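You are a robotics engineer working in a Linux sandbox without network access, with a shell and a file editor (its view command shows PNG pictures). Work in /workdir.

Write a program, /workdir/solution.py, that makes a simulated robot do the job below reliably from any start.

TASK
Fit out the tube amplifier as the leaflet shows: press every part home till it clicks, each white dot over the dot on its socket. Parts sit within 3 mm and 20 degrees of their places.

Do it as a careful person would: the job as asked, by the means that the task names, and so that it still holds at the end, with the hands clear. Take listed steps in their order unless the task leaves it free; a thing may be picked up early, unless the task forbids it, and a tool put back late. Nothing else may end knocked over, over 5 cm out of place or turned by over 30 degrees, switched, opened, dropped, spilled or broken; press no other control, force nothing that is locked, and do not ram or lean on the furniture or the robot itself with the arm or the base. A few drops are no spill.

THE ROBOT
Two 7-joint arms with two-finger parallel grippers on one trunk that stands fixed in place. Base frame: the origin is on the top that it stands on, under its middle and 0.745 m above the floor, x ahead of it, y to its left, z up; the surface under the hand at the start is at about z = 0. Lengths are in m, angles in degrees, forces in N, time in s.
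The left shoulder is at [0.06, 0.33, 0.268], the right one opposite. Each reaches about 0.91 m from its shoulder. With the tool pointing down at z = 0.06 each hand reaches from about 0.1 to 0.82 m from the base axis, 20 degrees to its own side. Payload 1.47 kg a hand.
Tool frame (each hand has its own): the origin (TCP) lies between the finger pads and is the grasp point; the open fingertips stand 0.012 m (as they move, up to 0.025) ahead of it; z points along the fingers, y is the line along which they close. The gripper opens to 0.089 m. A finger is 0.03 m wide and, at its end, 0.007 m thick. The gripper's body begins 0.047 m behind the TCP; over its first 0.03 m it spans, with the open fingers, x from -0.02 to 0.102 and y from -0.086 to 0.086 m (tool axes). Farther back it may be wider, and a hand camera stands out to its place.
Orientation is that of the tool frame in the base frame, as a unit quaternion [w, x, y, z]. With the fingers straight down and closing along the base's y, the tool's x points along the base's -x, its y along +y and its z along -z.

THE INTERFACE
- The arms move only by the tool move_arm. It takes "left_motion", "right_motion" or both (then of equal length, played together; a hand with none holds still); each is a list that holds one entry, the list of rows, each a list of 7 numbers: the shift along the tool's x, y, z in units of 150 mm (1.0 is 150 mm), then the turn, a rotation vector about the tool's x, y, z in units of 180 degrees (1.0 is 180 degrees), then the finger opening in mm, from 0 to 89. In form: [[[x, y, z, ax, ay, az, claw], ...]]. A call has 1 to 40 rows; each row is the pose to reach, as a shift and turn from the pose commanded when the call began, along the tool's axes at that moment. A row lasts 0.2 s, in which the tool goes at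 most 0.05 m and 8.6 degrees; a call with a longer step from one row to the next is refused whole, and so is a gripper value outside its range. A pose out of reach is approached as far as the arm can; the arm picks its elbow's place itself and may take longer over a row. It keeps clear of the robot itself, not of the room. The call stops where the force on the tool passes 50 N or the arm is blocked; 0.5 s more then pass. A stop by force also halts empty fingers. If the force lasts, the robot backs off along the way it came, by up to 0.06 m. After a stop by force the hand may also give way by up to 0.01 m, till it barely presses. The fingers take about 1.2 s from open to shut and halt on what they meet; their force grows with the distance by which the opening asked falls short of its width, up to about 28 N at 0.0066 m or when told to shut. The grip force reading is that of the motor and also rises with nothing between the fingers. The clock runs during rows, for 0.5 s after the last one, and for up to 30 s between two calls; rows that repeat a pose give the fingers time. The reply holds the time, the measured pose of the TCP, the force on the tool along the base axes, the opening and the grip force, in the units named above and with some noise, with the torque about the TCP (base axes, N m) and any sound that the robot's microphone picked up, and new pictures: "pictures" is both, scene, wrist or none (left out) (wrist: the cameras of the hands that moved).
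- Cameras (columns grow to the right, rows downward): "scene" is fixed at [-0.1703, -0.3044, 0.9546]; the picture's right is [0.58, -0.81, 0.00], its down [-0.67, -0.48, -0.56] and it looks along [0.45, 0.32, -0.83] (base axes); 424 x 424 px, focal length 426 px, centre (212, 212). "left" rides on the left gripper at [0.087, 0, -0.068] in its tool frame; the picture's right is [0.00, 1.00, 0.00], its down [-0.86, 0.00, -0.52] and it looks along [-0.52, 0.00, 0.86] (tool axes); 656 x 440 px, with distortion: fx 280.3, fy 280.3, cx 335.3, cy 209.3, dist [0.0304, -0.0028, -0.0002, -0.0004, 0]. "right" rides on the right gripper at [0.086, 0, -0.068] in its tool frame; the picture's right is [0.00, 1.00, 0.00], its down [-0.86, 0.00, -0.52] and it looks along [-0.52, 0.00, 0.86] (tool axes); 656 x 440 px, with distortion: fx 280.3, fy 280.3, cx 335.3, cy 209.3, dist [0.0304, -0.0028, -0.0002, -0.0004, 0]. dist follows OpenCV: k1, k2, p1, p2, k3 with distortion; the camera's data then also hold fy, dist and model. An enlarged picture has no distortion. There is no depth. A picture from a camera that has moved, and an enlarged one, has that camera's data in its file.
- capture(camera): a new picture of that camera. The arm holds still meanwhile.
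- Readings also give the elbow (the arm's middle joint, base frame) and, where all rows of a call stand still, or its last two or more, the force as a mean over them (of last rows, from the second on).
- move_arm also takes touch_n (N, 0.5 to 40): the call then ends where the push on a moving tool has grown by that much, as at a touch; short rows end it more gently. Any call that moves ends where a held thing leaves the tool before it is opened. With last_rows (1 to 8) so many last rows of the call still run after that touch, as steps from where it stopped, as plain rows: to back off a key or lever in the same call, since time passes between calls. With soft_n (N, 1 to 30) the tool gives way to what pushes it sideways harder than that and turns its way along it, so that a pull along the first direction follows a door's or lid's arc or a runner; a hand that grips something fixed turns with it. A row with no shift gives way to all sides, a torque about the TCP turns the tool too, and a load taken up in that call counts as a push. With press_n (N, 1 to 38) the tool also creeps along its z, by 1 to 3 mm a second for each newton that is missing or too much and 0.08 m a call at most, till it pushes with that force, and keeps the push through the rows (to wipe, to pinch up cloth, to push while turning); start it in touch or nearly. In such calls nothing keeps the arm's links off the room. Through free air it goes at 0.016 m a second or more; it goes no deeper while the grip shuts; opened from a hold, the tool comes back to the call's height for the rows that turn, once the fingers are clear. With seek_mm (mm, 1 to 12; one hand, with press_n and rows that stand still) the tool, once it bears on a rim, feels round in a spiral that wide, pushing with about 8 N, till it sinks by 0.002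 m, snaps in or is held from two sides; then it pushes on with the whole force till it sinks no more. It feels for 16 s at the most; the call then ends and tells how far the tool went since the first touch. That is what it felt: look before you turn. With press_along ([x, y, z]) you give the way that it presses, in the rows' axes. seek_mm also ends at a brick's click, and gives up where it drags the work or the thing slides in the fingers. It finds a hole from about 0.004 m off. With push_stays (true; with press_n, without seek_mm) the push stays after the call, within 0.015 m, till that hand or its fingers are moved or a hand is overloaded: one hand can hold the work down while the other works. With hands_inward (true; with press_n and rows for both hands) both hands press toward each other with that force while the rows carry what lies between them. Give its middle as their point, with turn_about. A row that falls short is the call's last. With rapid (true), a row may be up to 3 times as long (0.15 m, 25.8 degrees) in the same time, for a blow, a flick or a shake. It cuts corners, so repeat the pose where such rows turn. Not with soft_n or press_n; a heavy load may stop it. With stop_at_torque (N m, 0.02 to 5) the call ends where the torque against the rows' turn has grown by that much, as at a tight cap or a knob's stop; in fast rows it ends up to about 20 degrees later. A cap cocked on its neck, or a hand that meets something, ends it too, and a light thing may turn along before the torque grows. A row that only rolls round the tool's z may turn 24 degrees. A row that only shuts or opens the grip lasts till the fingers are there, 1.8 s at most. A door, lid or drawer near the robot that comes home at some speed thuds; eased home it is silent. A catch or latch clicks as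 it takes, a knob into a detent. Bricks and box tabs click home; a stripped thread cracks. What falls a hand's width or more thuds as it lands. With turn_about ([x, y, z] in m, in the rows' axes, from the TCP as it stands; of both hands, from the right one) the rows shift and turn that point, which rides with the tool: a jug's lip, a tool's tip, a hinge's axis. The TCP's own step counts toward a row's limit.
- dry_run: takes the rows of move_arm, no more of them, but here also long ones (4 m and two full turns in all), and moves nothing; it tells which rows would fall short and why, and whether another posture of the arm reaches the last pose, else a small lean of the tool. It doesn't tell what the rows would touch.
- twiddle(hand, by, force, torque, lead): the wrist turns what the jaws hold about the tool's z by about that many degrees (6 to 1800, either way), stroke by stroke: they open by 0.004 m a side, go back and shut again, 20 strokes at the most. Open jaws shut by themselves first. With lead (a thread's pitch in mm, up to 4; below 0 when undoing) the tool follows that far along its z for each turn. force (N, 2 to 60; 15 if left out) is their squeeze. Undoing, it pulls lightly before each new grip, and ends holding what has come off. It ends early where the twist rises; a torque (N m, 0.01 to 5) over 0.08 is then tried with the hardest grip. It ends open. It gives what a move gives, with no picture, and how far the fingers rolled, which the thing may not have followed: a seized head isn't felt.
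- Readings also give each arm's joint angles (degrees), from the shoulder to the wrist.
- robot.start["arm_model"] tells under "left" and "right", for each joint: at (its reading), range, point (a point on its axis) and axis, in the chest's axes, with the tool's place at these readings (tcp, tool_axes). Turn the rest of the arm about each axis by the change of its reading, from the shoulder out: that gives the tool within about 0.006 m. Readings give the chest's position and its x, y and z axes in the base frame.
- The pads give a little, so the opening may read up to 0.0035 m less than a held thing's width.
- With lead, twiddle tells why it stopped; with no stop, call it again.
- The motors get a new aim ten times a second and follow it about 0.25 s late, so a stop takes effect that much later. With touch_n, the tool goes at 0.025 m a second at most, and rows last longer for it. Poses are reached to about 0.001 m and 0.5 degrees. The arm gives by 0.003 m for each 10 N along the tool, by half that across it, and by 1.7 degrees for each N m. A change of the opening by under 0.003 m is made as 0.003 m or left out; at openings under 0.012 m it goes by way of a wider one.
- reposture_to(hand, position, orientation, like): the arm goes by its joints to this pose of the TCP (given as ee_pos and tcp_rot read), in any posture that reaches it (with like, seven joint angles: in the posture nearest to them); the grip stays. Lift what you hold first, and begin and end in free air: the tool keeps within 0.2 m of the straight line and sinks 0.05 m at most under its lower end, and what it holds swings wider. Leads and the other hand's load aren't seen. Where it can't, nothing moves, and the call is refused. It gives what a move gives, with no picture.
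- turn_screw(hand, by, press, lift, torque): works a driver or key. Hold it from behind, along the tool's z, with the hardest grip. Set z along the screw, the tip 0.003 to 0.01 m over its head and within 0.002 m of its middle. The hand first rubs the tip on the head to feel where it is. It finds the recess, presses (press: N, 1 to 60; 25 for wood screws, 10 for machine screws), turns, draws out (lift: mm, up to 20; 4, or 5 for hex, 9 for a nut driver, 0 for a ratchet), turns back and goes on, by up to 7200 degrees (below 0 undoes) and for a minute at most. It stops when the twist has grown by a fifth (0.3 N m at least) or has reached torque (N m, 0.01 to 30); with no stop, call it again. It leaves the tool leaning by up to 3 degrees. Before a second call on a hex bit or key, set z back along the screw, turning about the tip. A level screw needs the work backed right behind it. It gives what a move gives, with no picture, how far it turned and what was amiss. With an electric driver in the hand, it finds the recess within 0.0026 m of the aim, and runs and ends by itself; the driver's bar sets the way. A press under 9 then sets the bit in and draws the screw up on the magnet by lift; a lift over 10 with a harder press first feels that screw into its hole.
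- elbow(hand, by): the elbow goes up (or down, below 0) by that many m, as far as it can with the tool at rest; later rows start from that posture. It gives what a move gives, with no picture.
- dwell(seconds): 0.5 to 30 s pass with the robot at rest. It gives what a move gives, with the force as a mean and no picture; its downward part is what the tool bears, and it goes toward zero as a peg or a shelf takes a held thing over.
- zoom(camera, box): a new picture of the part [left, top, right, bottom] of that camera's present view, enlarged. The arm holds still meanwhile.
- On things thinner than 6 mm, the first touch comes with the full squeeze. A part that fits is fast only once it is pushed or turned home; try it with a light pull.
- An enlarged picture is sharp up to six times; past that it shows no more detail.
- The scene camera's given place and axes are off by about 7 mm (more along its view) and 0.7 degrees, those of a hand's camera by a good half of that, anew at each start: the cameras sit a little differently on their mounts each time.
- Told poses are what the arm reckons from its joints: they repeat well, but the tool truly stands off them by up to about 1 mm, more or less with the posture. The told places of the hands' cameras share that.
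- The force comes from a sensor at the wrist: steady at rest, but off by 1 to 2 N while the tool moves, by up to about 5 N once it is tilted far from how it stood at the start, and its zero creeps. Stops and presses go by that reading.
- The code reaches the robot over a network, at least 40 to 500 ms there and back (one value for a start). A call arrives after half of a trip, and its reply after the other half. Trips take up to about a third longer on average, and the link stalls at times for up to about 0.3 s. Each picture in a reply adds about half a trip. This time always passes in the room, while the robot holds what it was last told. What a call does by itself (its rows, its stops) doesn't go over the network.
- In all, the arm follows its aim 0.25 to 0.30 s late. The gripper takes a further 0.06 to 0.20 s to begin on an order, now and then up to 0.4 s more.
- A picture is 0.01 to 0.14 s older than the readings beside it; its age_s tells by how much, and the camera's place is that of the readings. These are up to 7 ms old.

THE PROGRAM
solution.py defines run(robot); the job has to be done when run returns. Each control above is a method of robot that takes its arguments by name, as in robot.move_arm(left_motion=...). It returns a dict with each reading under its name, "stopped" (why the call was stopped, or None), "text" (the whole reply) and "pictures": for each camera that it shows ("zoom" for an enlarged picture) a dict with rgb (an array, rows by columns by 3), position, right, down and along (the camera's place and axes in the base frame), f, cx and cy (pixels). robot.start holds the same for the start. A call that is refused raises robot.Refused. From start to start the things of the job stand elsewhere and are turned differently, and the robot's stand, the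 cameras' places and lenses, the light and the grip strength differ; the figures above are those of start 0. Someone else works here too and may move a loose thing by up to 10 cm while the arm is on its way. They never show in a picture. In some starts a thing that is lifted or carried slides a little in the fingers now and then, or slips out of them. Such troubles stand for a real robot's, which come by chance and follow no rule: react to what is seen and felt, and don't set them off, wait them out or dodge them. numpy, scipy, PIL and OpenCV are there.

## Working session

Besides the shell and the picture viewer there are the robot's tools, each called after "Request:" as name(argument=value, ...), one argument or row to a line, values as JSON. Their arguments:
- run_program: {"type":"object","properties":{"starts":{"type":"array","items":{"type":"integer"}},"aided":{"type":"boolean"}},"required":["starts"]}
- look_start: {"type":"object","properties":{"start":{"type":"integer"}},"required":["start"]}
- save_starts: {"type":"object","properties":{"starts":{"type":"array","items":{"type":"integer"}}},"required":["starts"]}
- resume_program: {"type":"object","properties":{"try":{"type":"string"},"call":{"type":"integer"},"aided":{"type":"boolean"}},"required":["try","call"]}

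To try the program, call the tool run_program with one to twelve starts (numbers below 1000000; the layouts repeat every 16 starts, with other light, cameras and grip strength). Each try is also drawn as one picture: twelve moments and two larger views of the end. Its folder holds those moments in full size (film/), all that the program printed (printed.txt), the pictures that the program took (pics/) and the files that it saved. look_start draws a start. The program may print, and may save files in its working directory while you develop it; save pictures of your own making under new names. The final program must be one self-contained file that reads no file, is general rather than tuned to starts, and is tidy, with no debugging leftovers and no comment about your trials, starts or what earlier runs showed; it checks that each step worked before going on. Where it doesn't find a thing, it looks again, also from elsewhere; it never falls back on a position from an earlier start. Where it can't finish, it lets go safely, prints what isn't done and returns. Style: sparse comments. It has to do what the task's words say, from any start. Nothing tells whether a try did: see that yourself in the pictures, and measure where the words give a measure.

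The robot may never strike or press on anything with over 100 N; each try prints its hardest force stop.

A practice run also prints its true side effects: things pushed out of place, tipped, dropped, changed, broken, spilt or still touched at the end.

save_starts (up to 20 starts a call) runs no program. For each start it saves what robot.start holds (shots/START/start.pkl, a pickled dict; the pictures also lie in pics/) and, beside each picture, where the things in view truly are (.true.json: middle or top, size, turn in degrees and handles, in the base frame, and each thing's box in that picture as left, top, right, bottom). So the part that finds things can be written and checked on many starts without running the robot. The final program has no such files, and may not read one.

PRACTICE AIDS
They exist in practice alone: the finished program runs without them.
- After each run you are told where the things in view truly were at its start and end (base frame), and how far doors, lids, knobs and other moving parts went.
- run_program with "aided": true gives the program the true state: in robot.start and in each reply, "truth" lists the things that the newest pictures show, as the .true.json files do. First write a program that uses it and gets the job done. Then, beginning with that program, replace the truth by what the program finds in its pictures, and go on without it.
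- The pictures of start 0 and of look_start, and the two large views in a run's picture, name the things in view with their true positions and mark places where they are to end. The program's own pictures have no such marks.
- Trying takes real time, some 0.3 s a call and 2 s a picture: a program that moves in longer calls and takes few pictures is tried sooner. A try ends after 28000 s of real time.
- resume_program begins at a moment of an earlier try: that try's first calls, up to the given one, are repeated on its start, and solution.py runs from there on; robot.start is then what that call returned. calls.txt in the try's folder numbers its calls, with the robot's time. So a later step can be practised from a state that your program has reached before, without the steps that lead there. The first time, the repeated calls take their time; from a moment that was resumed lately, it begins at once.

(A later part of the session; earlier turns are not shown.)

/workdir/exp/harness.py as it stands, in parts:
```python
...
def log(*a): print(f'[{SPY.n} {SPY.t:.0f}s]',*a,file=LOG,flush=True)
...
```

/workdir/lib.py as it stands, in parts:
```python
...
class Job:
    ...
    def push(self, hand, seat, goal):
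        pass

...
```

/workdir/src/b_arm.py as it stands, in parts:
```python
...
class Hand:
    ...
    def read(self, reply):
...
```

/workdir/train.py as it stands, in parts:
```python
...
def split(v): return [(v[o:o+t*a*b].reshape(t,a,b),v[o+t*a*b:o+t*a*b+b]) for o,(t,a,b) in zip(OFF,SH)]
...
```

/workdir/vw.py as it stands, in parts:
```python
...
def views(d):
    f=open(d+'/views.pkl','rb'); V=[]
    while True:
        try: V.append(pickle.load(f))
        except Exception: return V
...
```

Request:
run_program(
  starts=[48,49,51,54],
  aided=true,
)

```text
start 48: the program ran to its end; ended at 1655 s after 1199 calls; force stops 0; side effects: none; picture: runs/020_start48/film.png
truly, at the start (base frame, m): tube amplifier chassis middle [0.297, 0.16, 0.059], turned 177.0 degrees; black power tube middle [0.42, 0.554, 0.06], turned -82.0 degrees; black power tube middle [0.37, 0.578, 0.024], turned 15.0 degrees; black power tube middle [0.42, 0.422, 0.06], turned -60.0 degrees; black power tube middle [0.262, 0.341, 0.026], turned -132.0 degrees; brown rectifier tube middle [0.266, 0.47, 0.029], turned 137.0 degrees; blue capacitor middle [0.275, 0.557, 0.026], turned 54.0 degrees; blue capacitor middle [0.36, 0.291, 0.016], turned -73.0 degrees; small radio tube middle [0.347, -0.285, 0.02], turned -171.0 degrees; tube shield middle [0.331, -0.049, 0.024], turned -7.0 degrees; small radio tube middle [0.367, -0.119, 0.021], turned 121.0 degrees; tube shield middle [0.464, -0.132, 0.024], turned 8.0 degrees; small radio tube middle [0.285, -0.13, 0.021], turned 150.0 degrees; tube shield middle [0.572, -0.269, 0.014], turned 2.0 degrees; amplifier knob middle [0.22, -0.156, 0.019], turned -129.0 degrees; amplifier knob middle [0.271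, -0.028, 0.019], turned -24.0 degrees
truly, at the end (base frame, m): tube amplifier chassis middle [0.297, 0.16, 0.059], turned 177.0 degrees; black power tube middle [0.404, 0.145, 0.094], turned 174.0 degrees; black power tube middle [0.189, 0.158, 0.095], turned -132.0 degrees; black power tube middle [0.241, 0.155, 0.094], turned 173.0 degrees; black power tube middle [0.353, 0.148, 0.094], turned 177.0 degrees; brown rectifier tube middle [0.297, 0.152, 0.099], turned -178.0 degrees; blue capacitor middle [0.41, 0.199, 0.083], turned 175.0 degrees; blue capacitor middle [0.189, 0.21, 0.087], turned 179.0 degrees; small radio tube middle [0.486, -0.239, 0.011], turned 0.0 degrees; tube shield middle [0.334, 0.012, 0.019], turned 22.0 degrees; tube shield middle [0.572, -0.269, 0.014], turned 2.0 degrees; amplifier knob middle [0.247, 0.245, 0.057], turned -25.0 degrees; pilot lamp jewel middle [0.239, 0.36, 0.019], turned -49.0 degrees; first tube amplifier parts board middle [0.335, 0.455, 0.011], turned -90.0 degrees; tube amplifier leaflet middle [0.593, 0.18, 0.133], turned -91.0 degrees
cpu 57.954992363 t 1655.2 11

start 49: the program ran to its end; ended at 3407 s after 1859 calls; force stops 0; side effects: none; picture: runs/020_start49/film.png
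truly, at the start (base frame, m): tube amplifier chassis middle [0.282, 0.137, 0.059], turned -91.0 degrees; black power tube middle [0.577, 0.525, 0.016], turned -179.0 degrees; black power tube middle [0.42, 0.488, 0.06], turned -115.0 degrees; black power tube middle [0.417, 0.38, 0.037], turned 90.0 degrees; black power tube middle [0.501, 0.392, 0.017], turned -23.0 degrees; brown rectifier tube middle [0.295, 0.356, 0.029], turned 11.0 degrees; blue capacitor middle [0.335, 0.535, 0.048], turned -68.0 degrees; blue capacitor middle [0.289, 0.521, 0.026], turned 20.0 degrees; small radio tube middle [0.306, -0.19, 0.021], turned -176.0 degrees; tube shield middle [0.569, -0.201, 0.014], turned 179.0 degrees; small radio tube middle [0.459, -0.003, 0.011], turned -1.0 degrees; tube shield middle [0.347, -0.109, 0.024], turned -55.0 degrees; small radio tube middle [0.39, -0.118, 0.021], turned 180.0 degrees; tube shield middle [0.344, -0.26, 0.024], turned -56.0 degrees; amplifier knob middle [0.227, -0.135, 0.019], turned -179.0 degrees; amplifier knob middle [0.276, -0.126, 0.019], turned 169.0 degrees
truly, at the end (base frame, m): tube amplifier chassis middle [0.282, 0.137, 0.059], turned -91.0 degrees; black power tube middle [0.291, 0.193, 0.094], turned -90.0 degrees; black power tube middle [0.291, 0.245, 0.094], turned -95.0 degrees; black power tube middle [0.289, 0.029, 0.094], turned -94.0 degrees; black power tube middle [0.289, 0.081, 0.094], turned -95.0 degrees; brown rectifier tube middle [0.29, 0.137, 0.099], turned -85.0 degrees; blue capacitor middle [0.256, 0.209, 0.07], turned -162.0 degrees; blue capacitor middle [0.236, 0.028, 0.083], turned -95.0 degrees; tube shield middle [0.241, 0.083, 0.078], turned 108.0 degrees; small radio tube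 middle [0.207, 0.174, 0.056], turned -72.0 degrees; tube shield middle [0.242, 0.137, 0.078], turned 104.0 degrees; tube shield middle [0.105, 0.143, 0.014], turned -86.0 degrees; amplifier knob middle [0.2, 0.137, 0.058], turned -113.0 degrees; amplifier knob middle [0.199, 0.083, 0.057], turned -114.0 degrees; pilot lamp jewel middle [0.339, -0.061, 0.019], turned 13.0 degrees; second tube amplifier parts board middle [0.335, -0.155, 0.011], turned -90.0 degrees
cpu 83.852176781 t 3406.7 15

start 51: the program ran to its end; ended at 2399 s after 1659 calls; force stops 0; side effects: none; picture: runs/020_start51/film.png
truly, at the start (base frame, m): tube amplifier chassis middle [0.309, 0.107, 0.059], turned 8.0 degrees; black power tube middle [0.457, 0.534, 0.025], turned 142.0 degrees; black power tube middle [0.469, 0.44, 0.025], turned 144.0 degrees; black power tube middle [0.42, 0.372, 0.06], turned -60.0 degrees; black power tube middle [0.416, 0.304, 0.037], turned -86.0 degrees; brown rectifier tube middle [0.287, 0.419, 0.029], turned -29.0 degrees; blue capacitor middle [0.377, 0.433, 0.027], turned 174.0 degrees; blue capacitor middle [0.293, 0.289, 0.027], turned 56.0 degrees; small radio tube middle [0.319, -0.316, 0.021], turned 69.0 degrees; tube shield middle [0.396, -0.061, 0.019], turned -150.0 degrees; small radio tube middle [0.484, -0.145, 0.017], turned 39.0 degrees; tube shield middle [0.299, -0.213, 0.024], turned -67.0 degrees; small radio tube middle [0.317, -0.272, 0.021], turned 128.0 degrees; tube shield middle [0.364, -0.25, 0.024], turned 172.0 degrees; amplifier knob middle [0.176, -0.189, 0.009], turned -145.0 degrees; amplifier knob middle [0.216, -0.072, 0.012], turned 0.0 degrees
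truly, at the end (base frame, m): tube amplifier chassis middle [0.31, 0.107, 0.059], turned 8.0 degrees; black power tube middle [0.456, 0.534, 0.025], turned 144.0 degrees; black power tube middle [0.469, 0.44, 0.025], turned 143.0 degrees; black power tube middle [0.415, 0.131, 0.094], turned 2.0 degrees; black power tube middle [0.253, 0.107, 0.094], turned 8.0 degrees; brown rectifier tube middle [0.29, 0.42, 0.029], turned -4.0 degrees; blue capacitor middle [0.207, 0.049, 0.083], turned 12.0 degrees; blue capacitor middle [0.432, 0.084, 0.087], turned 14.0 degrees; tube shield middle [0.261, 0.06, 0.078], turned 34.0 degrees; tube shield middle [0.37, 0.076, 0.077], turned 174.0 degrees; tube shield middle [0.315, 0.068, 0.078], turned 98.0 degrees; amplifier knob middle [0.376, 0.034, 0.057], turned 8.0 degrees; amplifier knob middle [0.321, 0.026, 0.057], turned 144.0 degrees; amplifier knob middle [0.267, 0.018, 0.057], turned 56.0 degrees; pilot lamp jewel middle [0.483, -0.051, 0.009], turned 147.0 degrees; tube amplifier leaflet middle [0.595, 0.1, 0.133], turned -90.0 degrees
cpu 82.432149554 t 2399.0 14

start 54: the program ran to its end; ended at 5387 s after 3513 calls; force stops 0; side effects: none; picture: runs/020_start54/film.png
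truly, at the start (base frame, m): tube amplifier chassis middle [0.283, 0.053, 0.059], turned -92.0 degrees; black power tube middle [0.367, 0.46, 0.06], turned -85.0 degrees; black power tube middle [0.556, 0.287, 0.016], turned -15.0 degrees; black power tube middle [0.318, 0.294, 0.058], turned -47.0 degrees; black power tube middle [0.459, 0.17, 0.016], turned -88.0 degrees; brown rectifier tube middle [0.493, 0.427, 0.019], turned 155.0 degrees; blue capacitor middle [0.281, 0.445, 0.048], turned -71.0 degrees; blue capacitor middle [0.509, 0.316, 0.016], turned -42.0 degrees; small radio tube middle [0.36, -0.112, 0.017], turned 54.0 degrees; tube shield middle [0.46, -0.222, 0.024], turned -5.0 degrees; small radio tube middle [0.49, -0.31, 0.015], turned -45.0 degrees; tube shield middle [0.378, -0.278, 0.024], turned 12.0 degrees; small radio tube middle [0.469, -0.154, 0.02], turned 80.0 degrees; tube shield middle [0.31, -0.31, 0.024], turned -4.0 degrees; amplifier knob middle [0.237, -0.141, 0.019], turned 31.0 degrees; amplifier knob middle [0.162, -0.256, 0.009], turned -44.0 degrees
truly, at the end (base frame, m): tube amplifier chassis middle [0.283, 0.053, 0.059], turned -92.0 degrees; black power tube middle [0.289, -0.003, 0.094], turned -91.0 degrees; black power tube middle [0.44, 0.2, 0.048], turned -64.0 degrees; black power tube middle [0.315, 0.287, 0.058], turned -44.0 degrees; black power tube middle [0.292, 0.109, 0.094], turned -92.0 degrees; brown rectifier tube middle [0.291, 0.053, 0.099], turned -90.0 degrees; blue capacitor middle [0.24, -0.062, 0.087], turned -92.0 degrees; blue capacitor middle [0.243, 0.166, 0.083], turned -92.0 degrees; tube shield middle [0.243, 0.054, 0.077], turned 133.0 degrees; tube shield middle [0.244,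 0.109, 0.077], turned 59.0 degrees; tube shield middle [0.241, -0.001, 0.077], turned 102.0 degrees; amplifier knob middle [0.199, 0.0, 0.057], turned -27.0 degrees; amplifier knob middle [0.202, 0.11, 0.057], turned 58.0 degrees; amplifier knob middle [0.201, 0.055, 0.057], turned 7.0 degrees; pilot lamp jewel middle [0.195, -0.055, 0.058], turned 171.0 degrees; second tube amplifier parts board middle [0.335, -0.255, 0.011], turned -90.0 degrees
cpu 233.794750957 t 5386.6 15
```

```bash
cd /workdir; for s in 48 49 51 54; do echo == $s; grep -h "SETBACK\|GIVE UP\|Traceback\|SLID\|DOT WRONG\|STOPPED" runs/020_start$s/log.txt | sed 's/^\[[^]]*\] *//' | cut -c1-90 | sed 's/\[.*//; s/-\?[0-9.]\+//g' | sort | uniq -c | sort -rn; grep -c REFUSED runs/020_start$s/log.txt; grep -h "found\|heard: [^s]" runs/020_start$s/log.txt | cut -c1-100 | head -12; done; head -30 runs/020_start48/moves.txt
```

```text
== 48
     19 SETBACK the right hand stopped short
      8 SETBACK the right hand has no clear way to its goal
      6 SETBACK there is no room to grip the small tube
      5 SLID 
      2 SLID tilt  
      1 SETBACK the fingers met something beside the small tube
      1 SETBACK the fingers met something beside the knob
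      1 SETBACK dot
      1 GIVE UP small tube
      1 GIVE UP shield
      1 GIVE UP power tube
      1 GIVE UP pilot jewel
      1 GIVE UP capacitor
      1 DOT WRONG 
46
[38 47s] found 17 lacking 0 [np.float64(0.91), np.float64(0.95), np.float64(0.28), np.float64(0.83)]
[267 365s]    REFUSED reposture_to it found no way there; nothing moved [0.1889391985369501, 0.15888
[337 464s]    REFUSED reposture_to it found no way there; nothing moved [0.1912347959446425, 0.15794
[337 464s]    REFUSED reposture_to it found no way there; nothing moved [0.1912347959446425, 0.15794
[340 469s]    REFUSED reposture_to it found no way there; nothing moved [0.1912347959446425, 0.15794
[340 469s]    REFUSED reposture_to it found no way there; nothing moved [0.1912347959446425, 0.15794
[343 473s]    REFUSED reposture_to it found no way there; nothing moved [0.1912347959446425, 0.15794
[343 473s]    REFUSED reposture_to it found no way there; nothing moved [0.1912347959446425, 0.15794
[346 476s]    REFUSED reposture_to it found no way there; nothing moved [0.1912347959446425, 0.15794
[346 476s]    REFUSED reposture_to it found no way there; nothing moved [0.1912347959446425, 0.15794
[349 480s]    REFUSED reposture_to it found no way there; nothing moved [0.1912347959446425, 0.15794
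[349 480s]    REFUSED reposture_to it found no way there; nothing moved [0.1912347959446425, 0.15794
== 49
      7 SLID tilt  
      7 SLID 
      6 SETBACK the right hand has no clear way to its goal
      4 SETBACK the fingers met something beside the pilot jewel
      2 SETBACK chassis
      1 STOPPED stopped in row  (left hand): the held thing left the tool; the commanded pose is 
      1 SETBACK the right hand stopped short
      1 SETBACK the rectifier tube slipped out of the fingers
      1 SETBACK the left hand stopped short
      1 SETBACK the capacitor is not where it was
      1 SETBACK the capacitor has moved
      1 SETBACK no loose pilot jewel is in sight
      1 SETBACK askew
      1 GIVE UP pilot jewel
      1 GIVE UP knob
55
[38 63s] found 17 lacking 0 [np.float64(0.92), np.float64(0.96), np.float64(0.94), np.float64(0.82)]
[93 160s] found 17 lacking 0 [np.float64(0.93), np.float64(0.96), np.float64(0.94), np.float64(0.81)
[902 1672s]     heard: pop
[1120 2088s]     heard: thud
[1153 2158s]    REFUSED reposture_to it found no way there; nothing moved [0.19833670822904045, 0.19
[1321 2445s]    REFUSED reposture_to it found no way there; nothing moved [0.18924269431376023, 0.18
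[1321 2445s]    REFUSED reposture_to it found no way there; nothing moved [0.18924269431376023, 0.18
[1322 2448s]    REFUSED reposture_to it found no way there; nothing moved [0.18924269431376023, 0.18
[1323 2451s]    REFUSED reposture_to it found no way there; nothing moved [0.18924269431376023, 0.18
[1324 2453s]    REFUSED reposture_to it found no way there; nothing moved [0.18924269431376023, 0.18
[1325 2455s]    REFUSED reposture_to it found no way there; nothing moved [0.18924269431376023, 0.18
[1326 2458s]    REFUSED reposture_to it found no way there; nothing moved [0.18924269431376023, 0.18
== 51
      7 SETBACK the fingers met something beside the rectifier tube
      6 SETBACK the fingers met something beside the power tube
      5 SETBACK the fingers met something beside the capacitor
      3 SLID tilt  
      2 SETBACK the right hand has no clear way to its goal
      2 SETBACK dot
      2 DOT WRONG 
      1 SETBACK the pilot jewel is not where it was
      1 SETBACK the pilot jewel has moved
      1 SETBACK the left hand stopped short
      1 SETBACK the knob has moved
      1 SETBACK the fingers did not close on the pilot jewel as they should
      1 GIVE UP rectifier tube
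      1 GIVE UP power tube
2
[38 48s] found 17 lacking 0 [np.float64(0.89), np.float64(0.97), np.float64(0.42), np.float64(0.83)]
[918 1313s]     heard: pop
[925 1331s]     heard: pop
[1039 1508s]     heard: pop
[1086 1584s]     heard: pop
[1336 1931s]    REFUSED reposture_to it found no way there; nothing moved [0.18922589605730983, -0.2
[1336 1931s]    REFUSED reposture_to it found no way there; nothing moved [0.18922589605730983, -0.2
== 54
      7 SLID tilt  
      7 SLID 
      2 STOPPED stopped in row  (left hand): the held thing left the tool; the commanded pose is 
      2 SETBACK the power tube slipped out of the fingers
      2 SETBACK the left hand stopped short
      2 SETBACK dot
      2 DOT WRONG 
      1 SETBACK the power tube has moved
      1 SETBACK the fingers met something beside the knob
      1 GIVE UP power tube
0
[38 49s] found 17 lacking 0 [np.float64(0.92), np.float64(0.97), np.float64(0.97), np.float64(0.72)]
[169 226s] found 16 lacking 0 [np.float64(0.91), np.float64(0.03), np.float64(0.36), np.float64(0.67
[221 293s] found 16 lacking 0 [np.float64(0.92), np.float64(0.97), np.float64(0.97), np.float64(0.68
[818 1175s]     heard: pop
[821 1182s]     heard: pop
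0 right dq 108.0 t 3.0 dev 3.0 q [ -47.  -35.    2.  134.    1.   80. -135.] elbow z 0.5391 err [ 0.1 -0.4 -0.3]
1 left dq 166.0 t 4.0 dev 1.0 q [-49. -41.  -1. 153.  -5.  50.  13.] elbow z 0.5241 err [-0.4  0.4  0.1]
3 left dq 30.0 t 2.4 dev 1.0 q [-32. -15.  -1. 136.   6.  41. -18.] elbow z 0.564 err [-1.2  1.   0.1]
5 left dq 29.0 t 2.3 dev 0.0 q [ -3. -32.   0. 146.   1.  46.  -4.] elbow z 0.5449 err [-0.1  1.1 -0.2]
7 left dq 45.0 t 1.9 dev 2.0 q [ 33. -33.   1. 146. -13.  51.  40.] elbow z 0.5431 err [-0.3  0.6  0.3]
9 left dq 30.0 t 1.6 dev 2.0 q [ 52. -25.   2. 140.  -3.  46.  11.] elbow z 0.5559 err [-0.1  0.4  0.2]
11 left dq 62.0 t 3.0 dev 0.0 q [ 46. -43.   0. 153.  16.  57. -51.] elbow z 0.5191 err [ 0.1 -0.1 -0.1]
13 left dq 40.0 t 1.8 dev 2.0 q [  6. -70.  -1. 162.  18.  83. -75.] elbow z 0.4171 err [-0.4 -0.2 -0.3]
15 left dq 62.0 t 2.2 dev 1.0 q [-56. -70.   1. 162.  20.  87. -87.] elbow z 0.4149 err [ 0.1 -0.2  0.1]
17 left dq 99.0 t 3.0 dev 0.0 q [-48. -84.   0. 169.  -4.  76.  12.] elbow z 0.3518 err [ 0.  -0.3 -0.2]
19 left dq 50.0 t 2.1 dev 1.0 q [-44. -34.   0. 134.   0.  80.  46.] elbow z 0.5399 err [ 0.2  0.5 -0.2]
20 right dq 151.0 t 3.8 dev 0.0 q [-46. -47.   0. 155.  -6.  54.  16.] elbow z 0.5051 err [-0.   0.3 -0.5]
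22 right dq 33.0 t 1.8 dev 2.0 q [-32. -21.  -2. 138.   5.  44. -17.] elbow z 0.5599 err [ 0.2  0.6 -0. ]
24 right dq 26.0 t 1.7 dev 0.0 q [ -6. -36.  -0. 152.   3.  45.  -7.] elbow z 0.5359 err [-0.1  0.2 -0.5]
26 right dq 51.0 t 2.0 dev 2.0 q [ 34. -28.   2. 145. -14.  48.  44.] elbow z 0.551 err [-0.4  0.3 -0.3]
28 right dq 33.0 t 1.6 dev 0.0 q [ 54. -26.   0. 146.  -4.  42.  11.] elbow z 0.5538 err [ 0.3 -0.2 -0.6]
30 right dq 60.0 t 2.3 dev 0.0 q [ 48. -46.   0. 156.  15.  57. -49.] elbow z 0.5092 err [-0.2 -0.3 -0.4]
32 right dq 37.0 t 1.7 dev 1.0 q [ 11. -72.  -1. 164.  17.  81. -71.] elbow z 0.409 err [ 0.5 -0.  -0.1]
34 right dq 62.0 t 2.2 dev 1.0 q [-52. -71.  -1. 162.  18.  87. -83.] elbow z 0.4109 err [-0.2 -0.7 -0.2]
36 right dq 101.0 t 3.0 dev 1.0 q [-42. -84.  -0. 169.  -6.  77.  19.] elbow z 0.3512 err [ 0.4 -0.2 -0.1]
38 right dq 50.0 t 6.5 dev 0.0 q [-44. -34.   0. 134.   0.  80.  46.] elbow z 0.5398 err [ 0.1 -0.4 -0.3]
39 left dq 25.0 t 1.5 dev 0.0 q [-36. -42.   0. 160.   3.  65.  52.] elbow z 0.5201 err [ 0.1 -0.6  0.3]
42 left dq 83.0 t 2.6 dev 1.0 q [-32. -41.  -1. 159.  -3.  65. -31.] elbow z 0.5232 err [ 0.4 -0.5  0. ]
45 left dq 128.0 t 3.9 dev 3.0 q [ -24.  -39.   -3.  155.   -6.   73. -159.] elbow z 0.5288 err [0.4 0.  0.3]
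53 left dq 263.0 t 5.9 dev 2.0 q [ 33. -33.   2. 149.  38.  50. 103.] elbow z 0.542 err [-0.2 -0.4  0.4]
54 right dq 72.0 t 2.2 dev 0.0 q [ 28. -38.   0. 145.  47.  58.   8.] elbow z 0.5311 err [ 0.   0.4 -0.1]
63 left dq 17.0 t 1.1 dev 1.0 q [ 15. -42.   1. 150.  48.  66.  88.] elbow z 0.5199 err [-0.1 -0.4  0. ]
65 right dq 140.0 t 3.7 dev 2.0 q [ 31. -30.   7. 147.  56.  47. 144.] elbow z 0.5479 err [-0.3  0.4 -0.4]
67 right dq 57.0 t 2.1 dev 1.0 q [ 30. -30.   8. 146.  56.  47.  87.] elbow z 0.5479 err [-0.1  0.3  0. ]
69 right dq 58.0 t 2.1 dev 0.0 q [ 30. -30.   8. 147.  57.  47.  29.] elbow z 0.547 err [-0.1  0.2  0.2]
```

```bash
cd /workdir
grep -v "before true\|  width\|fixtures\|pred true" runs/020_start48/log.txt | cut -c1-250 | sed -n '1,150p' | grep -v "^        (" | uniq -f2 | cut -c1-210
```

```text
[0 0s] survey
[38 47s] found 17 lacking 0 [np.float64(0.91), np.float64(0.95), np.float64(0.28), np.float64(0.83)]
[38 47s] fetch rectifier tube
[45 60s] take left [267. 470.  29.] 
[50 70s]     grip waist cost 0.5 lean 11 w 31.3 open 47 F [-0.5 -0.1  0.8]
[52 73s] pass_over left
[58 84s]     confirm [-12.8  -1.   19.4  -4.2  -3.1  -5.9] 0.16 0.15
[60 88s]     grip crown cost 0.0 lean 45 w 38.8 open 55 F [ 0.6 -0.4 -0.2]
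[63 93s] inspect right 
[77 110s]     measure [ 0.6 -1.2 -7.7  0.3  0.7 -7.7] 0.53 288
[77 110s]     dot -146 38
[78 110s] press_home right
[82 116s]     chassis [-1.2  1.1  0. ] 0.9 525
[82 116s]     hover true-est [-0.9  0.6  0.3] tilt 0 0 yaw -179.0 177
[83 117s]     seat (0, 0.008) bias [-0.1 -0.2 -0.4] tool x 143 chassis 177
[110 147s]     probe
[112 149s]     enter [0. 0. 0.] False 49.8 [ 0.3  0.1 -0.4] [ 40.  60. -10.]
[113 152s]     heard: snap
[113 152s]     push True 46.2 [-0.4 -0.6  1. ]
[116 155s]     home true-est [-0.  -0.3  0. ] tilt 0 0 yaw -178.0 177
[116 155s] fetch power tube
[121 162s] take left [421. 553.  63.] 
[126 170s]     grip crown cost 0.0 lean 0 w 28.4 open 44 F [-0.2  0.7  0.3]
[128 173s] inspect left
[144 198s]     measure [-0.1 -0.7  4.7  1.9  0.6  4.8] 0.4 249
[144 198s]     dot -160 42
[145 198s] press_home left
[149 206s]     chassis [-0.6 -0.2  0. ] 0.59 317
[149 206s]     hover true-est [ 0.2  0.4 -1.9] tilt 0 0 yaw 175.0 177
[150 207s]     seat (-0.108, 0.008) bias [ 0.1  0.3 -0.1] tool x -24 chassis 177
[177 238s]     probe
[179 241s]     enter [-1.3  0.   0. ] False 49.2 [ 0.   0.2 -0.2] [-50.  50.   0.]
[180 243s]     heard: snap
[180 243s]     push True 45.9 [-0.9  0.8  1.3]
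[183 246s]     home true-est [-0.8 -0.8  0.5] tilt 0 0 yaw 174.0 177
[183 246s] fetch power tube
[188 252s] take left [421. 422.  63.] 
[193 260s]     grip crown cost 0.0 lean 1 w 28.4 open 44 F [-0.6  0.4  0.8]
[195 263s] inspect left
[210 283s]     measure [-0.2  0.4  5.3 -1.3  0.1  5.4] 0.46 283
[210 283s]     SLID [-0.1 -2.2 -1.8]
[210 283s]     dot 46 57
[211 283s] press_home left
[215 293s]     chassis [ 1.4 -0.1  0. ] 0.69 489
[215 293s]     hover true-est [ 0.4  1.  -0.2] tilt 1 0 yaw 173.0 177
[216 294s]     seat (0.056, 0.008) bias [ 0.7 -0.1  0. ] tool x -155 chassis 177
[218 296s]     enter [0. 0. 0.] False 50.4 [-1.5 -2.2  0.5] [-160.   90.    0.]
[219 299s]     heard: snap
[219 299s]     push True 45.6 [-5.2 -2.7  0.3]
[222 302s]     home true-est [-0.1 -0.7  0.5] tilt 0 0 yaw 173.0 177
[222 302s] fetch power tube
[228 309s] take left [263. 342.  27.] 
[233 317s]     grip waist cost 0.4 lean 10 w 31.0 open 47 F [-0.5  0.6  0.5]
[235 320s] pass_over left
[241 330s]     confirm [ 2.1  0.6 -2.6  3.6 -2.   3.2] 0.54 0.43
[243 334s]     grip crown cost 0.0 lean 45 w 28.4 open 44 F [ 0.4 -0.2 -0.1]
[246 338s] inspect right 
[260 355s]     measure [-0.9  1.  -6.7  1.5 -0.3 -6.7] 0.49 245
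[260 355s]     dot -122 1
[261 355s] press_home right
[265 362s]     chassis [-0.4  1.   0. ] 0.77 513
[265 362s]     hover true-est [-0.9  0.9 -0.6] tilt 1 0 yaw 132.0 177
[265 362s]     DOT WRONG -44.538470365090774
[265 362s] SETBACK dot
[266 364s] press_home right
[267 365s]    REFUSED reposture_to it found no way there; nothing moved [0.1889391985369501, 0.15888068638057506, 0.3047115916533082] [ 75.   5.   0.  98.  -0.  77. -88.] [array([-44., -35.,   0., 134.,   0.,  
[270 370s] SETBACK the right hand stopped short
[270 370s] press_home right
[273 374s]     chassis [-1.2  1.1  0. ] 0.78 308
[273 374s]     hover true-est [-0.4  0.3 -0.3] tilt 1 0 yaw 177.0 177
[274 375s]     seat (-0.056, 0.008) bias [-0.1 -0.  -0.9] tool x 163 chassis 177
[276 377s]     enter [0. 0. 0.] True 52.8 [-0.6 -0.5 -0.2] [-50. -20. -10.]
[279 380s]     enter [1.8 0.  0. ] True 56.0 [-0.2 -0.2  0.5] [ 30.   0. -20.]
[282 384s]     enter [0.9 1.6 0. ] True 54.2 [-0.5 -1.2  0.6] [-50.  40. -10.]
[285 388s]     enter [-0.9  1.6  0. ] True 54.0 [ 0.5 -2.2  1.3] [-120.  -80.    0.]
[288 391s]     enter [-1.8  0.   0. ] True 56.2 [ 0.  -0.3  0.6] [ 50. -40. -20.]
[291 395s]     enter [-0.9 -1.6  0. ] False 49.3 [ 1.7 -0.5 -0.3] [  40. -150.  -10.]
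[292 398s]     heard: snap
[292 398s]     push True 46.4 [3.3 0.9 0. ]
[295 401s]     home true-est [ 0.1 -0.9  0.5] tilt 0 0 yaw 177.0 177
[295 401s] fetch power tube
[303 415s] take left [371. 579.  25.] 
[308 424s]     grip waist cost 0.2 lean 0 w 31.0 open 47 F [-0.7  0.6  0.3]
[310 427s] pass_over left
[316 436s]     confirm [-1.4  3.5  3.7 -1.3 -0.3  0.6] 0.58 0.2
[318 440s]     grip crown cost 0.0 lean 45 w 28.4 open 44 F [ 0.6  0.  -0.3]
[321 445s] inspect right 
[335 462s]     measure [ 2.6 -0.4 -5.6 -0.5  0.  -5.5] 0.5 260
[335 462s]     SLID [-1.7  3.2 -1.8]
[335 462s]     dot -159 5
[336 462s] press_home right
[337 464s]    REFUSED reposture_to it found no way there; nothing moved [0.1912347959446425, 0.1579428932650599, 0.25844116883588936] [ 75.   6.   0. 105.  -0.  69. -80.] [array([-44., -35.,  -0., 135.,   0.,  
[337 464s]    REFUSED reposture_to it found no way there; nothing moved [0.1912347959446425, 0.1579428932650599, 0.30844116883588935] [ 75.   5.   0.  98.  -0.  77. -80.] [array([-44., -35.,  -0., 135.,   0.,  
[340 469s] SETBACK the right hand stopped short
[340 469s] press_home right
[340 469s]    REFUSED reposture_to it found no way there; nothing moved [0.1912347959446425, 0.1579428932650599, 0.25844116883588936] [ 75.   6.   0. 105.  -0.  69. -80.] [array([-44., -35.,  -0., 135.,   0.,  
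[340 469s]    REFUSED reposture_to it found no way there; nothing moved [0.1912347959446425, 0.1579428932650599, 0.30844116883588935] [ 75.   5.   0.  98.  -0.  77. -80.] [array([-44., -35.,  -0., 135.,   0.,  
[343 473s] SETBACK the right hand stopped short
[343 473s] press_home right
[343 473s]    REFUSED reposture_to it found no way there; nothing moved [0.1912347959446425, 0.1579428932650599, 0.25844116883588936] [ 75.   6.   0. 105.  -0.  69. -80.] [array([-44., -35.,  -0., 135.,   0.,  
[343 473s]    REFUSED reposture_to it found no way there; nothing moved [0.1912347959446425, 0.1579428932650599, 0.30844116883588935] [ 75.   5.   0.  98.  -0.  77. -80.] [array([-44., -35.,  -0., 135.,   0.,  
[346 476s] SETBACK the right hand stopped short
[346 476s] press_home right
[346 476s]    REFUSED reposture_to it found no way there; nothing moved [0.1912347959446425, 0.1579428932650599, 0.25844116883588936] [ 75.   6.   0. 105.  -0.  69. -80.] [array([-44., -35.,  -0., 135.,   0.,  
[346 476s]    REFUSED reposture_to it found no way there; nothing moved [0.1912347959446425, 0.1579428932650599, 0.30844116883588935] [ 75.   5.   0.  98.  -0.  77. -80.] [array([-44., -35.,  -0., 135.,   0.,  
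[349 480s] SETBACK the right hand stopped short
[349 480s] press_home right
[349 480s]    REFUSED reposture_to it found no way there; nothing moved [0.1912347959446425, 0.1579428932650599, 0.25844116883588936] [ 75.   6.   0. 105.  -0.  69. -80.] [array([-44., -35.,  -0., 135.,   0.,  
[349 480s]    REFUSED reposture_to it found no way there; nothing moved [0.1912347959446425, 0.1579428932650599, 0.30844116883588935] [ 75.   5.   0.  98.  -0.  77. -80.] [array([-44., -35.,  -0., 135.,   0.,  
[352 483s] SETBACK the right hand stopped short
[352 483s] GIVE UP power tube
[352 483s] set_down right
[353 485s]     heard: thud
[353 485s] fetch capacitor
[360 494s] take left [276. 557.  28.] 
[365 503s]     grip waist cost 0.2 lean 1 w 32.0 open 48 F [-0.2  0.7  0.4]
[367 506s] pass_over left
[373 515s]     confirm [ 3.  -1.5  7.8  3.8  1.4 -3.1] 0.52 0.39
[375 519s]     grip crown cost 0.0 lean 45 w 32.0 open 48 F [ 0.6  0.  -0.5]
[378 524s] inspect right 
[392 540s]     measure [ 0.3  0.1 -1.7  0.8  0.5 -1.7] 0.6 338
[392 540s]     dot -98 74
[393 540s] press_home right
[397 548s]     chassis [-0.6  0.9  0. ] 0.66 527
[397 548s]     hover true-est [ 0.1  0.9 -0.9] tilt 1 0 yaw 177.0 177
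[398 549s]     seat (-0.11, -0.044) bias [-0.4  0.2 -1.2] tool x 94 chassis 177
[425 576s]     probe
```

```bash
cd /workdir; python3 - <<'E'
import re
for s in (48,49,51,54):
    L=open(f'runs/020_start{s}/log.txt').read().split('\n'); kind=''
    print('==',s)
    for i,l in enumerate(L):
        m=re.search(r'fetch (.*)',l)
        if m: kind=m.group(1)[:6]
        if 'hover true' in l: hov=re.search(r'\[[^\]]*\] tilt \d+',l[12:]).group(0)
        if ' seat (' in l: seat=re.search(r'seat (\(.*?\))',l).group(1)+' x'+re.search(r'tool x (\S+)',l).group(1); ent=[]; pr=''
        if l.endswith('probe'): pr=' '.join(re.search(r'z (\S+)',x).group(1) for x in L[i+1:i+10])
        if ' enter ' in l: ent.append(re.search(r'(True|False) (\S+)',l).group(2))
        if ' push ' in l: push=l.split('push ')[1]; push=push if len(push)<100 else push[:6]+'…'+push[-130:]; th=''
        if ' thumb ' in l: th=l.split('thumb')[1]
        if 'home true' in l: print(kind,seat,'hov',hov,'| P',pr,'| E',' '.join(ent),'|',push,'|',th,'|',re.search(r'\[[^\]]*\] tilt \d+',l[12:]).group(0))
E
```

```text
== 48
rectif (0, 0.008) x143 hov [-0.9  0.6  0.3] tilt 0 | P 48.6 53.1 53.7 55.6 53.3 53.4 54.4 54.2 55.5 | E 49.8 | True 46.2 [-0.4 -0.6  1. ] |  | [-0.  -0.3  0. ] tilt 0
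power  (-0.108, 0.008) x-24 hov [ 0.2  0.4 -1.9] tilt 0 | P 49.8 53.9 55.7 54.5 56.0 48.8 50.1 55.2 54.5 | E 49.2 | True 45.9 [-0.9  0.8  1.3] |  | [-0.8 -0.8  0.5] tilt 0
power  (0.056, 0.008) x-155 hov [ 0.4  1.  -0.2] tilt 1 | P  | E 50.4 | True 45.6 [-5.2 -2.7  0.3] |  | [-0.1 -0.7  0.5] tilt 0
power  (-0.056, 0.008) x163 hov [-0.4  0.3 -0.3] tilt 1 | P  | E 52.8 56.0 54.2 54.0 56.2 49.3 | True 46.4 [3.3 0.9 0. ] |  | [ 0.1 -0.9  0.5] tilt 0
capaci (-0.11, -0.044) x94 hov [ 0.1  0.9 -0.9] tilt 1 | P 53.9 53.6 54.9 53.8 53.6 53.8 54.4 55.5 53.4 | E 52.9 53.7 54.0 53.7 53.0 53.1 | True 44.9 [-5.5 -5.8 27.2] |  | [0.  1.5 1.5] tilt 4
small  (0, -0.04) x87 hov [0.3 0.6 0.6] tilt 2 | P 52.8 55.2 55.2 54.7 54.7 48.8 48.9 52.9 50.2 | E 49.2 | True 47.3 [ 1.5 -2.4  0.6] |  | [-0.9 -1.2  2.5] tilt 0
small  (0.055, -0.04) x117 hov [-0.5  0.8  0.4] tilt 0 | P  | E 52.1 52.5 53.9 54.1 52.9 49.4 | True 47.1 [ 1.9  2.3 -0.1] |  | [-0.  -0.5  2.5] tilt 0
shield (-0.055, -0.04) x-109 hov [0.  1.  0.6] tilt 1 | P 55.5 55.1 55.3 55.0 54.9 48.1 54.8 55.5 53.7 | E 54.0 54.3 53.8 53.7 55.2 54.9 54.9 | False 48.8 [-0.5  0.1 -0.5] |  False False [ -0.1   0.1 -24.6] [-1.1  0.7  0.7] | [ 24.2 -14.9   3. ] tilt 44
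knob (0.055, -0.082) x87 hov [0.1 0.8 0. ] tilt 2 | P 58.5 60.0 60.1 60.0 59.5 57.7 58.5 53.5 60.2 | E 58.2 60.1 59.8 60.0 58.2 49.3 | True 48.1 [-0.1 -0.7  0.5] |  | [-0.6 -0.4  2.5] tilt 0
knob (0, -0.082) x87 hov [-0.8 -0.  -0.3] tilt 4 | P  | E 58.4 59.6 60.5 60.7 58.4 60.4 50.0 | False 47.7 [-1.   2.7  0.9] |  False True [ 0.  -1.5  2.3] [-0.5 -1.1  2.4] | [-0.5 -1.1  2.5] tilt 0
knob (-0.055, -0.082) x117 hov [-55.5   1.9 -34.6] tilt 0 | P  | E 61.5 61.4 59.9 55.0 60.5 60.3 60.4 | False 59.3 [ 0.9 -0.9 -3.5] |  False False [ 2.1 -0.1  6.8] [-3.2  1.7  7.1] | [-55.4   2.2   2.5] tilt 0
== 49
rectif (0, 0.008) x39 hov [ 0.5 -0.6  0.2] tilt 1 | P 48.7 48.4 52.6 54.0 53.3 49.1 53.8 54.9 53.7 | E 49.1 | True 46.3 [-1.4 -0.1  0.7] |  | [ 0.3 -0.1  0. ] tilt 0
power  (-0.108, 0.008) x26 hov [-0.6  0.8  0.5] tilt 1 | P 49.8 52.9 54.8 55.9 53.9 51.3 51.1 53.0 52.6 | E 50.6 | True 46.0 [ 0.8 -1.5 -2.4] |  | [ 0.3 -0.1  0.5] tilt 0
power  (-0.056, 0.008) x165 hov [ 0.4 -0.8 -0. ] tilt 1 | P  | E 49.3 | True 46.5 [-0.6 -1.   1.4] |  | [-0.2 -0.1  0.5] tilt 0
power  (0.108, 0.008) x-55 hov [-0.2 -0.9  0.2] tilt 1 | P  | E 50.2 | True 46.3 [ 0.9 -0.1 -0.3] |  | [-0.7 -0.1  0.5] tilt 0
power  (0.056, 0.008) x-110 hov [-0.9 -0.3 -0.2] tilt 1 | P  | E 49.9 | True 46.5 [ 1.1 -2.6  0.5] |  | [-0.2 -0.1  0.5] tilt 0
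capaci (0.11, -0.044) x133 hov [ 0.5 -1.   0.7] tilt 1 | P 54.2 54.5 55.2 55.9 54.5 56.0 56.0 54.2 54.3 | E 53.7 54.0 53.7 53.7 | True 5…True 52.9:7/2 52.4:10/3 51.3:10/3 51.0:14/4 50.6:17/6 50.4:18/6 50.1:20/7 49.9:22/7 49.5:24/7 48.6:26/8 45.2:22/8 |  | [-0.7  2.5  1.5] tilt 5
capaci (-0.11, -0.044) x-30 hov [-0.   1.4  1. ] tilt 2 | P 55.7 55.4 56.2 57.0 56.5 56.5 56.5 55.5 56.5 | E 55.3 55.2 55.0 54.7 55.5 56.4 55.0 | False …/2 54.8:9/4 53.9:8/3 53.4:11/4 52.8:13/4 51.7:14/4 51.4:17/3 50.8:18/3 50.7:19/2 50.3:21/1 50.0:22/2 49.6:24/2 49.3:26/2 48.5:28/2 |  False False [ 7.4 -3.6  7.4] [-0.3  1.   2.9] | [ 7.3 -4.5  5.5] tilt 15
small  (0.055, -0.04) x-151 hov [ 0.4  0.  -0.4] tilt 4 | P 49.9 54.0 54.7 54.1 54.4 52.6 54.1 54.6 53.5 | E 49.9 | True 47.8 [ 2.1 -1.4 -0.2] |  | [-0.2 -0.5  2.5] tilt 0
small  (0, -0.04) x-151 hov [-0.4 -0.8 -0.7] tilt 3 | P  | E 54.5 55.7 54.5 54.1 54.4 56.7 54.6 | False 54.4 [-0.1  0.1  0.5] |  False True [ 0.4 -1.1  2.2] [0.  1.5 1.4] | [ 0.3 -0.5  2.5] tilt 0
small  (-0.055, -0.04) x-165 hov [-0.8 -0.   1.3] tilt 2 | P  | E 59.8 59.8 60.0 59.9 59.5 59.6 59.7 | False 59.6 [ 7.5  1.9 -6.7] |  False False [  1.2  -2.7 -14.1] [-10.4  -0.7  24.6] | [-34.2 -23.5 -18.5] tilt 90
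shield (0.055, -0.04) x-151 hov [-0.3  0.3 -0.5] tilt 0 | P 47.2 47.3 55.3 69.5 56.9 57.2 56.6 55.5 55.2 | E 56.1 56.2 56.0 56.2 56.4 47.4 | False …:16/5 40.4:20/8 40.3:22/9 38.8:22/8 35.5:20/8 35.4:23/9 34.5:23/10 29.4:14/6 29.4:18/7 29.4:23/10 28.7:25/11 27.6:26/12 26.1:26/12 |  False False [ 3.1 -4.1  3.7] [2.1 0.2 1.3] | [-0.2  0.5  3. ] tilt 0
shield (0, -0.04) x-151 hov [0.2 0.5 0.1] tilt 1 | P  | E 46.7 | False …46.1:19/5 46.0:21/6 44.8:23/6 42.5:22/5 40.3:21/6 39.8:23/7 37.5:22/6 36.8:23/6 35.1:23/6 32.8:22/6 32.3:23/7 30.6:22/7 30.1:28/12 |  False False [ 2.8 -3.7  3.4] [1.2 0.5 1.7] | [ 0.3 -0.5  3. ] tilt 0
shield (-0.055, -0.04) x-166 hov [-0.2 -0.2 -1. ] tilt 1 | P  | E 89.8 89.8 89.6 89.4 89.2 89.4 89.9 | False ….0:18/6 88.9:19/6 88.8:24/8 88.8:25/7 82.4:17/6 82.4:20/6 82.3:22/7 80.5:16/6 77.8:20/7 77.6:22/8 77.6:25/11 73.3:20/10 73.1:22/11 |  False False [  0.3  -2.2 -18.8] [-9.1  0.7 16.2] | [ -0.2 -55.5   3. ] tilt 0
knob (0, -0.082) x179 hov [-0.3 -0.6 -1.4] tilt 1 | P 63.8 63.9 63.1 62.7 62.7 63.0 62.1 60.1 58.5 | E 58.4 59.3 58.9 59.2 58.7 58.1 59.2 | False …/3 57.7:2/4 52.6:-5/8 52.5:-3/7 52.5:1/4 52.4:3/3 52.3:7/1 52.3:9/2 52.2:14/5 52.1:16/7 52.1:18/8 52.0:22/11 52.0:24/12 51.9:28/14 |  False False [-0.3  2.2  5.2] [-1.  -0.2  3.5] | [ 0.3 -0.9  3.5] tilt 0
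knob (0.055, -0.082) x179 hov [-0.1 -0.5 -1.9] tilt 4 | P  | E 57.8 50.5 | True 49.5:3/0 49.3:4/2 49.1:9/4 48.8:11/5 47.8:13/7 |  | [-0.2  0.1  2.5] tilt 0
== 51
power  (0.108, 0.008) x95 hov [-0.5  0.8 -0.7] tilt 0 | P 53.7 55.1 56.4 54.2 54.6 53.2 49.5 53.9 54.1 | E 49.2 | True 46.5 [2.5 1.  0.3] |  | [-0.9  0.1  0.5] tilt 0
power  (-0.056, 0.008) x150 hov [-1.6  0.9 -0. ] tilt 1 | P  | E 49.1 | True 46.2 [-0.9 -2.4 -0.9] |  | [-0.6 -0.2  0.5] tilt 0
capaci (0.11, -0.044) x-82 hov [-1.  -0.6  0.4] tilt 2 | P 54.6 54.1 54.2 54.2 53.7 54.2 54.0 53.7 53.5 | E 53.6 53.9 54.2 55.1 53.1 53.0 53.0 | False …/3 52.1:9/4 50.8:9/5 50.7:11/6 50.4:12/6 50.1:16/8 49.8:17/8 49.4:18/8 49.2:20/8 49.1:21/8 48.4:23/8 48.2:24/8 47.5:25/8 47.0:26/8 |  False False [8.4 2.8 5.1] [-0.5 -1.3  2.4] | [3.6 3.2 3.5] tilt 10
capaci (-0.11, -0.044) x-85 hov [-0.2 -0.7  0.2] tilt 1 | P 54.1 54.1 54.8 54.3 53.7 53.7 55.9 55.8 53.8 | E 53.2 53.8 53.7 53.2 53.4 | False …2 51.5:9/2 51.2:10/2 50.9:13/2 50.5:15/3 50.3:17/2 49.8:18/3 49.5:20/3 49.1:21/3 48.6:22/3 48.1:24/3 47.8:25/3 45.6:25/3 45.4:28/4 |  False False [1.2 0.5 3.3] [ 0.  -1.1  3.5] | [-0.7  4.1  1.5] tilt 7
small  (0, -0.04) x-142 hov [ 0.5 -0.2 -1.1] tilt 1 | P 55.8 56.3 57.0 54.9 55.3 50.4 50.3 55.9 55.6 | E 50.6 | True 48.9 [0.1 1.3 0.1] |  | [-1.   0.2  2.5] tilt 0
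small  (0.055, -0.04) x-67 hov [-0.   0.5 -1.2] tilt 1 | P  | E 53.0 55.0 53.5 49.8 | True 48.0 [ 1.6 -3.   0.1] |  | [-0.4  0.2  2.5] tilt 0
small  (-0.055, -0.04) x-82 hov [ 0.7  1.5 -0. ] tilt 3 | P  | E 52.5 54.6 53.8 50.9 | True 47.7 [ 1.5 -2.1 -0.2] |  | [-0.6  0.2  2.5] tilt 0
shield (0.055, -0.04) x-82 hov [-0.2  0.9  1.9] tilt 0 | P 55.8 79.5 96.5 94.1 56.0 46.4 55.3 55.9 55.9 | E 55.4 56.0 55.9 55.4 47.0 | True 46.0:2/2 45.9:5/1 45.9:9/1 45.9:11/1 46.0:15/2 46.0:18/4 46.0:21/5 45.9:23/6 40.2:16/3 |  | [-0.4  0.2  2. ] tilt 0
shield (0, -0.04) x-97 hov [ 0.6  1.3 -0.3] tilt 0 | P  | E 55.2 55.2 55.8 46.2 | False … 30.4:23/6 23.9:12/4 23.8:15/3 23.8:18/5 23.7:22/7 18.6:13/3 18.6:15/3 18.6:20/6 18.6:21/5 14.9:18/6 14.8:22/7 12.7:20/6 12.7:25/8 |  | [-1.   0.2  3. ] tilt 0
shield (-0.055, -0.04) x-112 hov [-0.   0.3 -0.3] tilt 0 | P  | E 55.9 56.4 56.5 56.3 56.4 56.3 56.2 | False … 81.4:0/0 80.4:0/0 79.1:-0/0 76.8:-0/1 75.6:0/1 74.5:-0/0 72.1:-0/0 71.3:0/1 69.9:0/1 67.5:0/1 66.4:0/1 65.6:0/1 63.1:0/1 62.0:0/1 |  False False [ 3.9 -2.4  3.1] [1.4 1.  3.8] | [-0.6  0.2  3. ] tilt 0
knob (0.055, -0.082) x98 hov [-0.5  0.5  0.7] tilt 5 | P 59.4 58.9 60.0 60.5 60.0 58.4 60.2 50.5 50.5 | E 50.6 | True 50.0:1/0 49.8:4/1 49.3:5/1 49.1:8/2 49.0:10/3 48.9:14/5 48.8:16/7 47.5:18/8 |  | [-0.5 -0.2  2.5] tilt 0
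knob (0, -0.082) x98 hov [-0.9 -1.4 -1.3] tilt 2 | P  | E 58.2 59.7 59.7 58.8 57.7 50.9 | False … 49.2:6/1 48.8:10/2 48.7:12/1 48.6:16/4 48.4:18/5 48.4:20/6 47.2:22/7 46.2:23/7 44.5:23/6 43.4:23/7 41.9:23/7 41.4:25/7 41.4:30/10 |  False True [0.5 0.6 2.5] [-1.3 -0.7  3.2] | [-1.1 -0.2  2.5] tilt 0
knob (-0.055, -0.082) x-82 hov [ 53.6   7.4 -34.6] tilt 0 | P  | E 51.1 | True 51.1:3/2 51.1:8/4 51.0:10/5 49.3:11/6 48.5:13/7 48.5:15/8 47.6:18/9 |  | [53.3  7.8  2.5] tilt 0
== 54
rectif (0, 0.008) x58 hov [-0.3  0.2 -0.6] tilt 0 | P 49.2 49.1 54.7 53.7 49.6 50.3 50.3 50.5 49.8 | E 50.0 | True 46.7 [-1.  -1.1  1.1] |  | [-0.   0.2  0. ] tilt 0
power  (0.056, 0.008) x-13 hov [-0.2  0.1  0.6] tilt 0 | P 49.1 49.3 49.3 55.5 52.7 55.3 55.3 53.5 53.5 | E 49.8 | True 45.4 [ 0.6  1.  -0.1] |  | [-0.6  0.   0.5] tilt 0
power  (-0.056, 0.008) x103 hov [ 0.3 -0.3 -1. ] tilt 1 | P  | E 49.4 | True 46.6 [-1.8 -0.4  1. ] |  | [-0.4  0.   0.5] tilt 0
capaci (0.11, -0.044) x-56 hov [-1.1 -0.  -0.5] tilt 2 | P 53.6 54.1 54.0 53.2 53.5 53.3 54.3 55.3 53.7 | E 52.8 52.7 52.8 52.6 53.0 53.2 53.6 | False 47.9 [-0.2  0.8  0.8] |  False False [ 4.6 -9.4  7.1] [-0.8  1.6  3.4] | [ 4.8 -7.3  4.5] tilt 15
capaci (-0.11, -0.044) x98 hov [ 0.8 -1.  -0.2] tilt 2 | P 54.1 55.1 53.8 54.1 53.6 53.5 55.5 53.9 54.1 | E 53.0 | False 43.9 [ 0.3 -0.3  0.2] |  False False [4.1 1.2 2.7] [-0.4 -1.   1.8] | [1.2 2.7 1.5] tilt 6
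small  (-0.055, -0.04) x179 hov [-0.8  0.2  1.1] tilt 2 | P 52.4 53.7 54.9 53.5 52.5 52.7 54.2 54.9 53.1 | E 50.8 | True 47.7 [-1.8  0.5  0.6] |  | [-0.4 -0.2  2.5] tilt 0
small  (0, -0.04) x179 hov [-1.4 -0.3 -0.6] tilt 0 | P  | E 49.7 | True 47.7 [-0.6  0.4  0.4] |  | [-0.  -0.2  2.5] tilt 0
small  (0.055, -0.04) x178 hov [-1.4 -0.4  1.2] tilt 2 | P  | E 50.9 | True 48.0 [-0.3 -0.8  0.7] |  | [-0.6 -0.2  2.5] tilt 0
shield (0.055, -0.04) x-151 hov [-2.5 -0.8  0.4] tilt 1 | P 46.5 55.0 55.8 55.8 51.1 56.2 60.5 55.9 55.6 | E 46.6 | True 44.7 [-0.2  0.  -1.4] |  | [-0.6 -0.2  2. ] tilt 0
shield (-0.055, -0.04) x-166 hov [-1.7 -0.2  1.1] tilt 1 | P  | E 47.0 | False 39.9 [2.5 1.7 1. ] |  False True [-0.6 -0.5  2.3] [1.2 0.9 2.4] | [-0.4 -0.2  2. ] tilt 0
shield (0, -0.04) x-151 hov [-0.5 -0.8 -0.1] tilt 1 | P  | E 46.8 | False 36.5 [0.1 0.3 0. ] |  False True [ 1.7 -2.   2.4] [0.6 0.5 0.8] | [-0.  -0.2  2. ] tilt 0
knob (-0.055, -0.082) x-166 hov [ 0.7 -0.4  1. ] tilt 0 | P 58.6 58.9 60.4 60.5 59.1 58.6 60.2 58.4 58.6 | E 49.6 | True 48.0 [-0.2 -0.2  0.7] |  | [-0.4 -0.3  2.5] tilt 0
knob (0, -0.082) x163 hov [ 0.   0.2 -1.6] tilt 3 | P  | E 49.9 | False 48.3 [-0.1 -0.6  0.2] |  False True [-1.1 -0.1  2.3] [-0.5 -0.4  5. ] | [-0.  -0.3  2.5] tilt 0
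knob (0.055, -0.082) x179 hov [-1.7  1.  -0.2] tilt 1 | P  | E 49.8 | True 47.6 [ 0.1  0.5 -1.2] |  | [-0.6 -0.3  2.5] tilt 0
pilot  (0.11, -0.085) x-152 hov [-2.2  0.3  0.8] tilt 7 | P 56.7 57.2 56.8 57.3 49.7 55.3 57.3 57.2 57.1 | E 49.8 | False 49.0 [-0.7 -1.4  1.8] |  False False [ 0.5 -1.4  4.1] [-0.8  0.9  4. ] | [-0.2 -0.4  3. ] tilt 0
```

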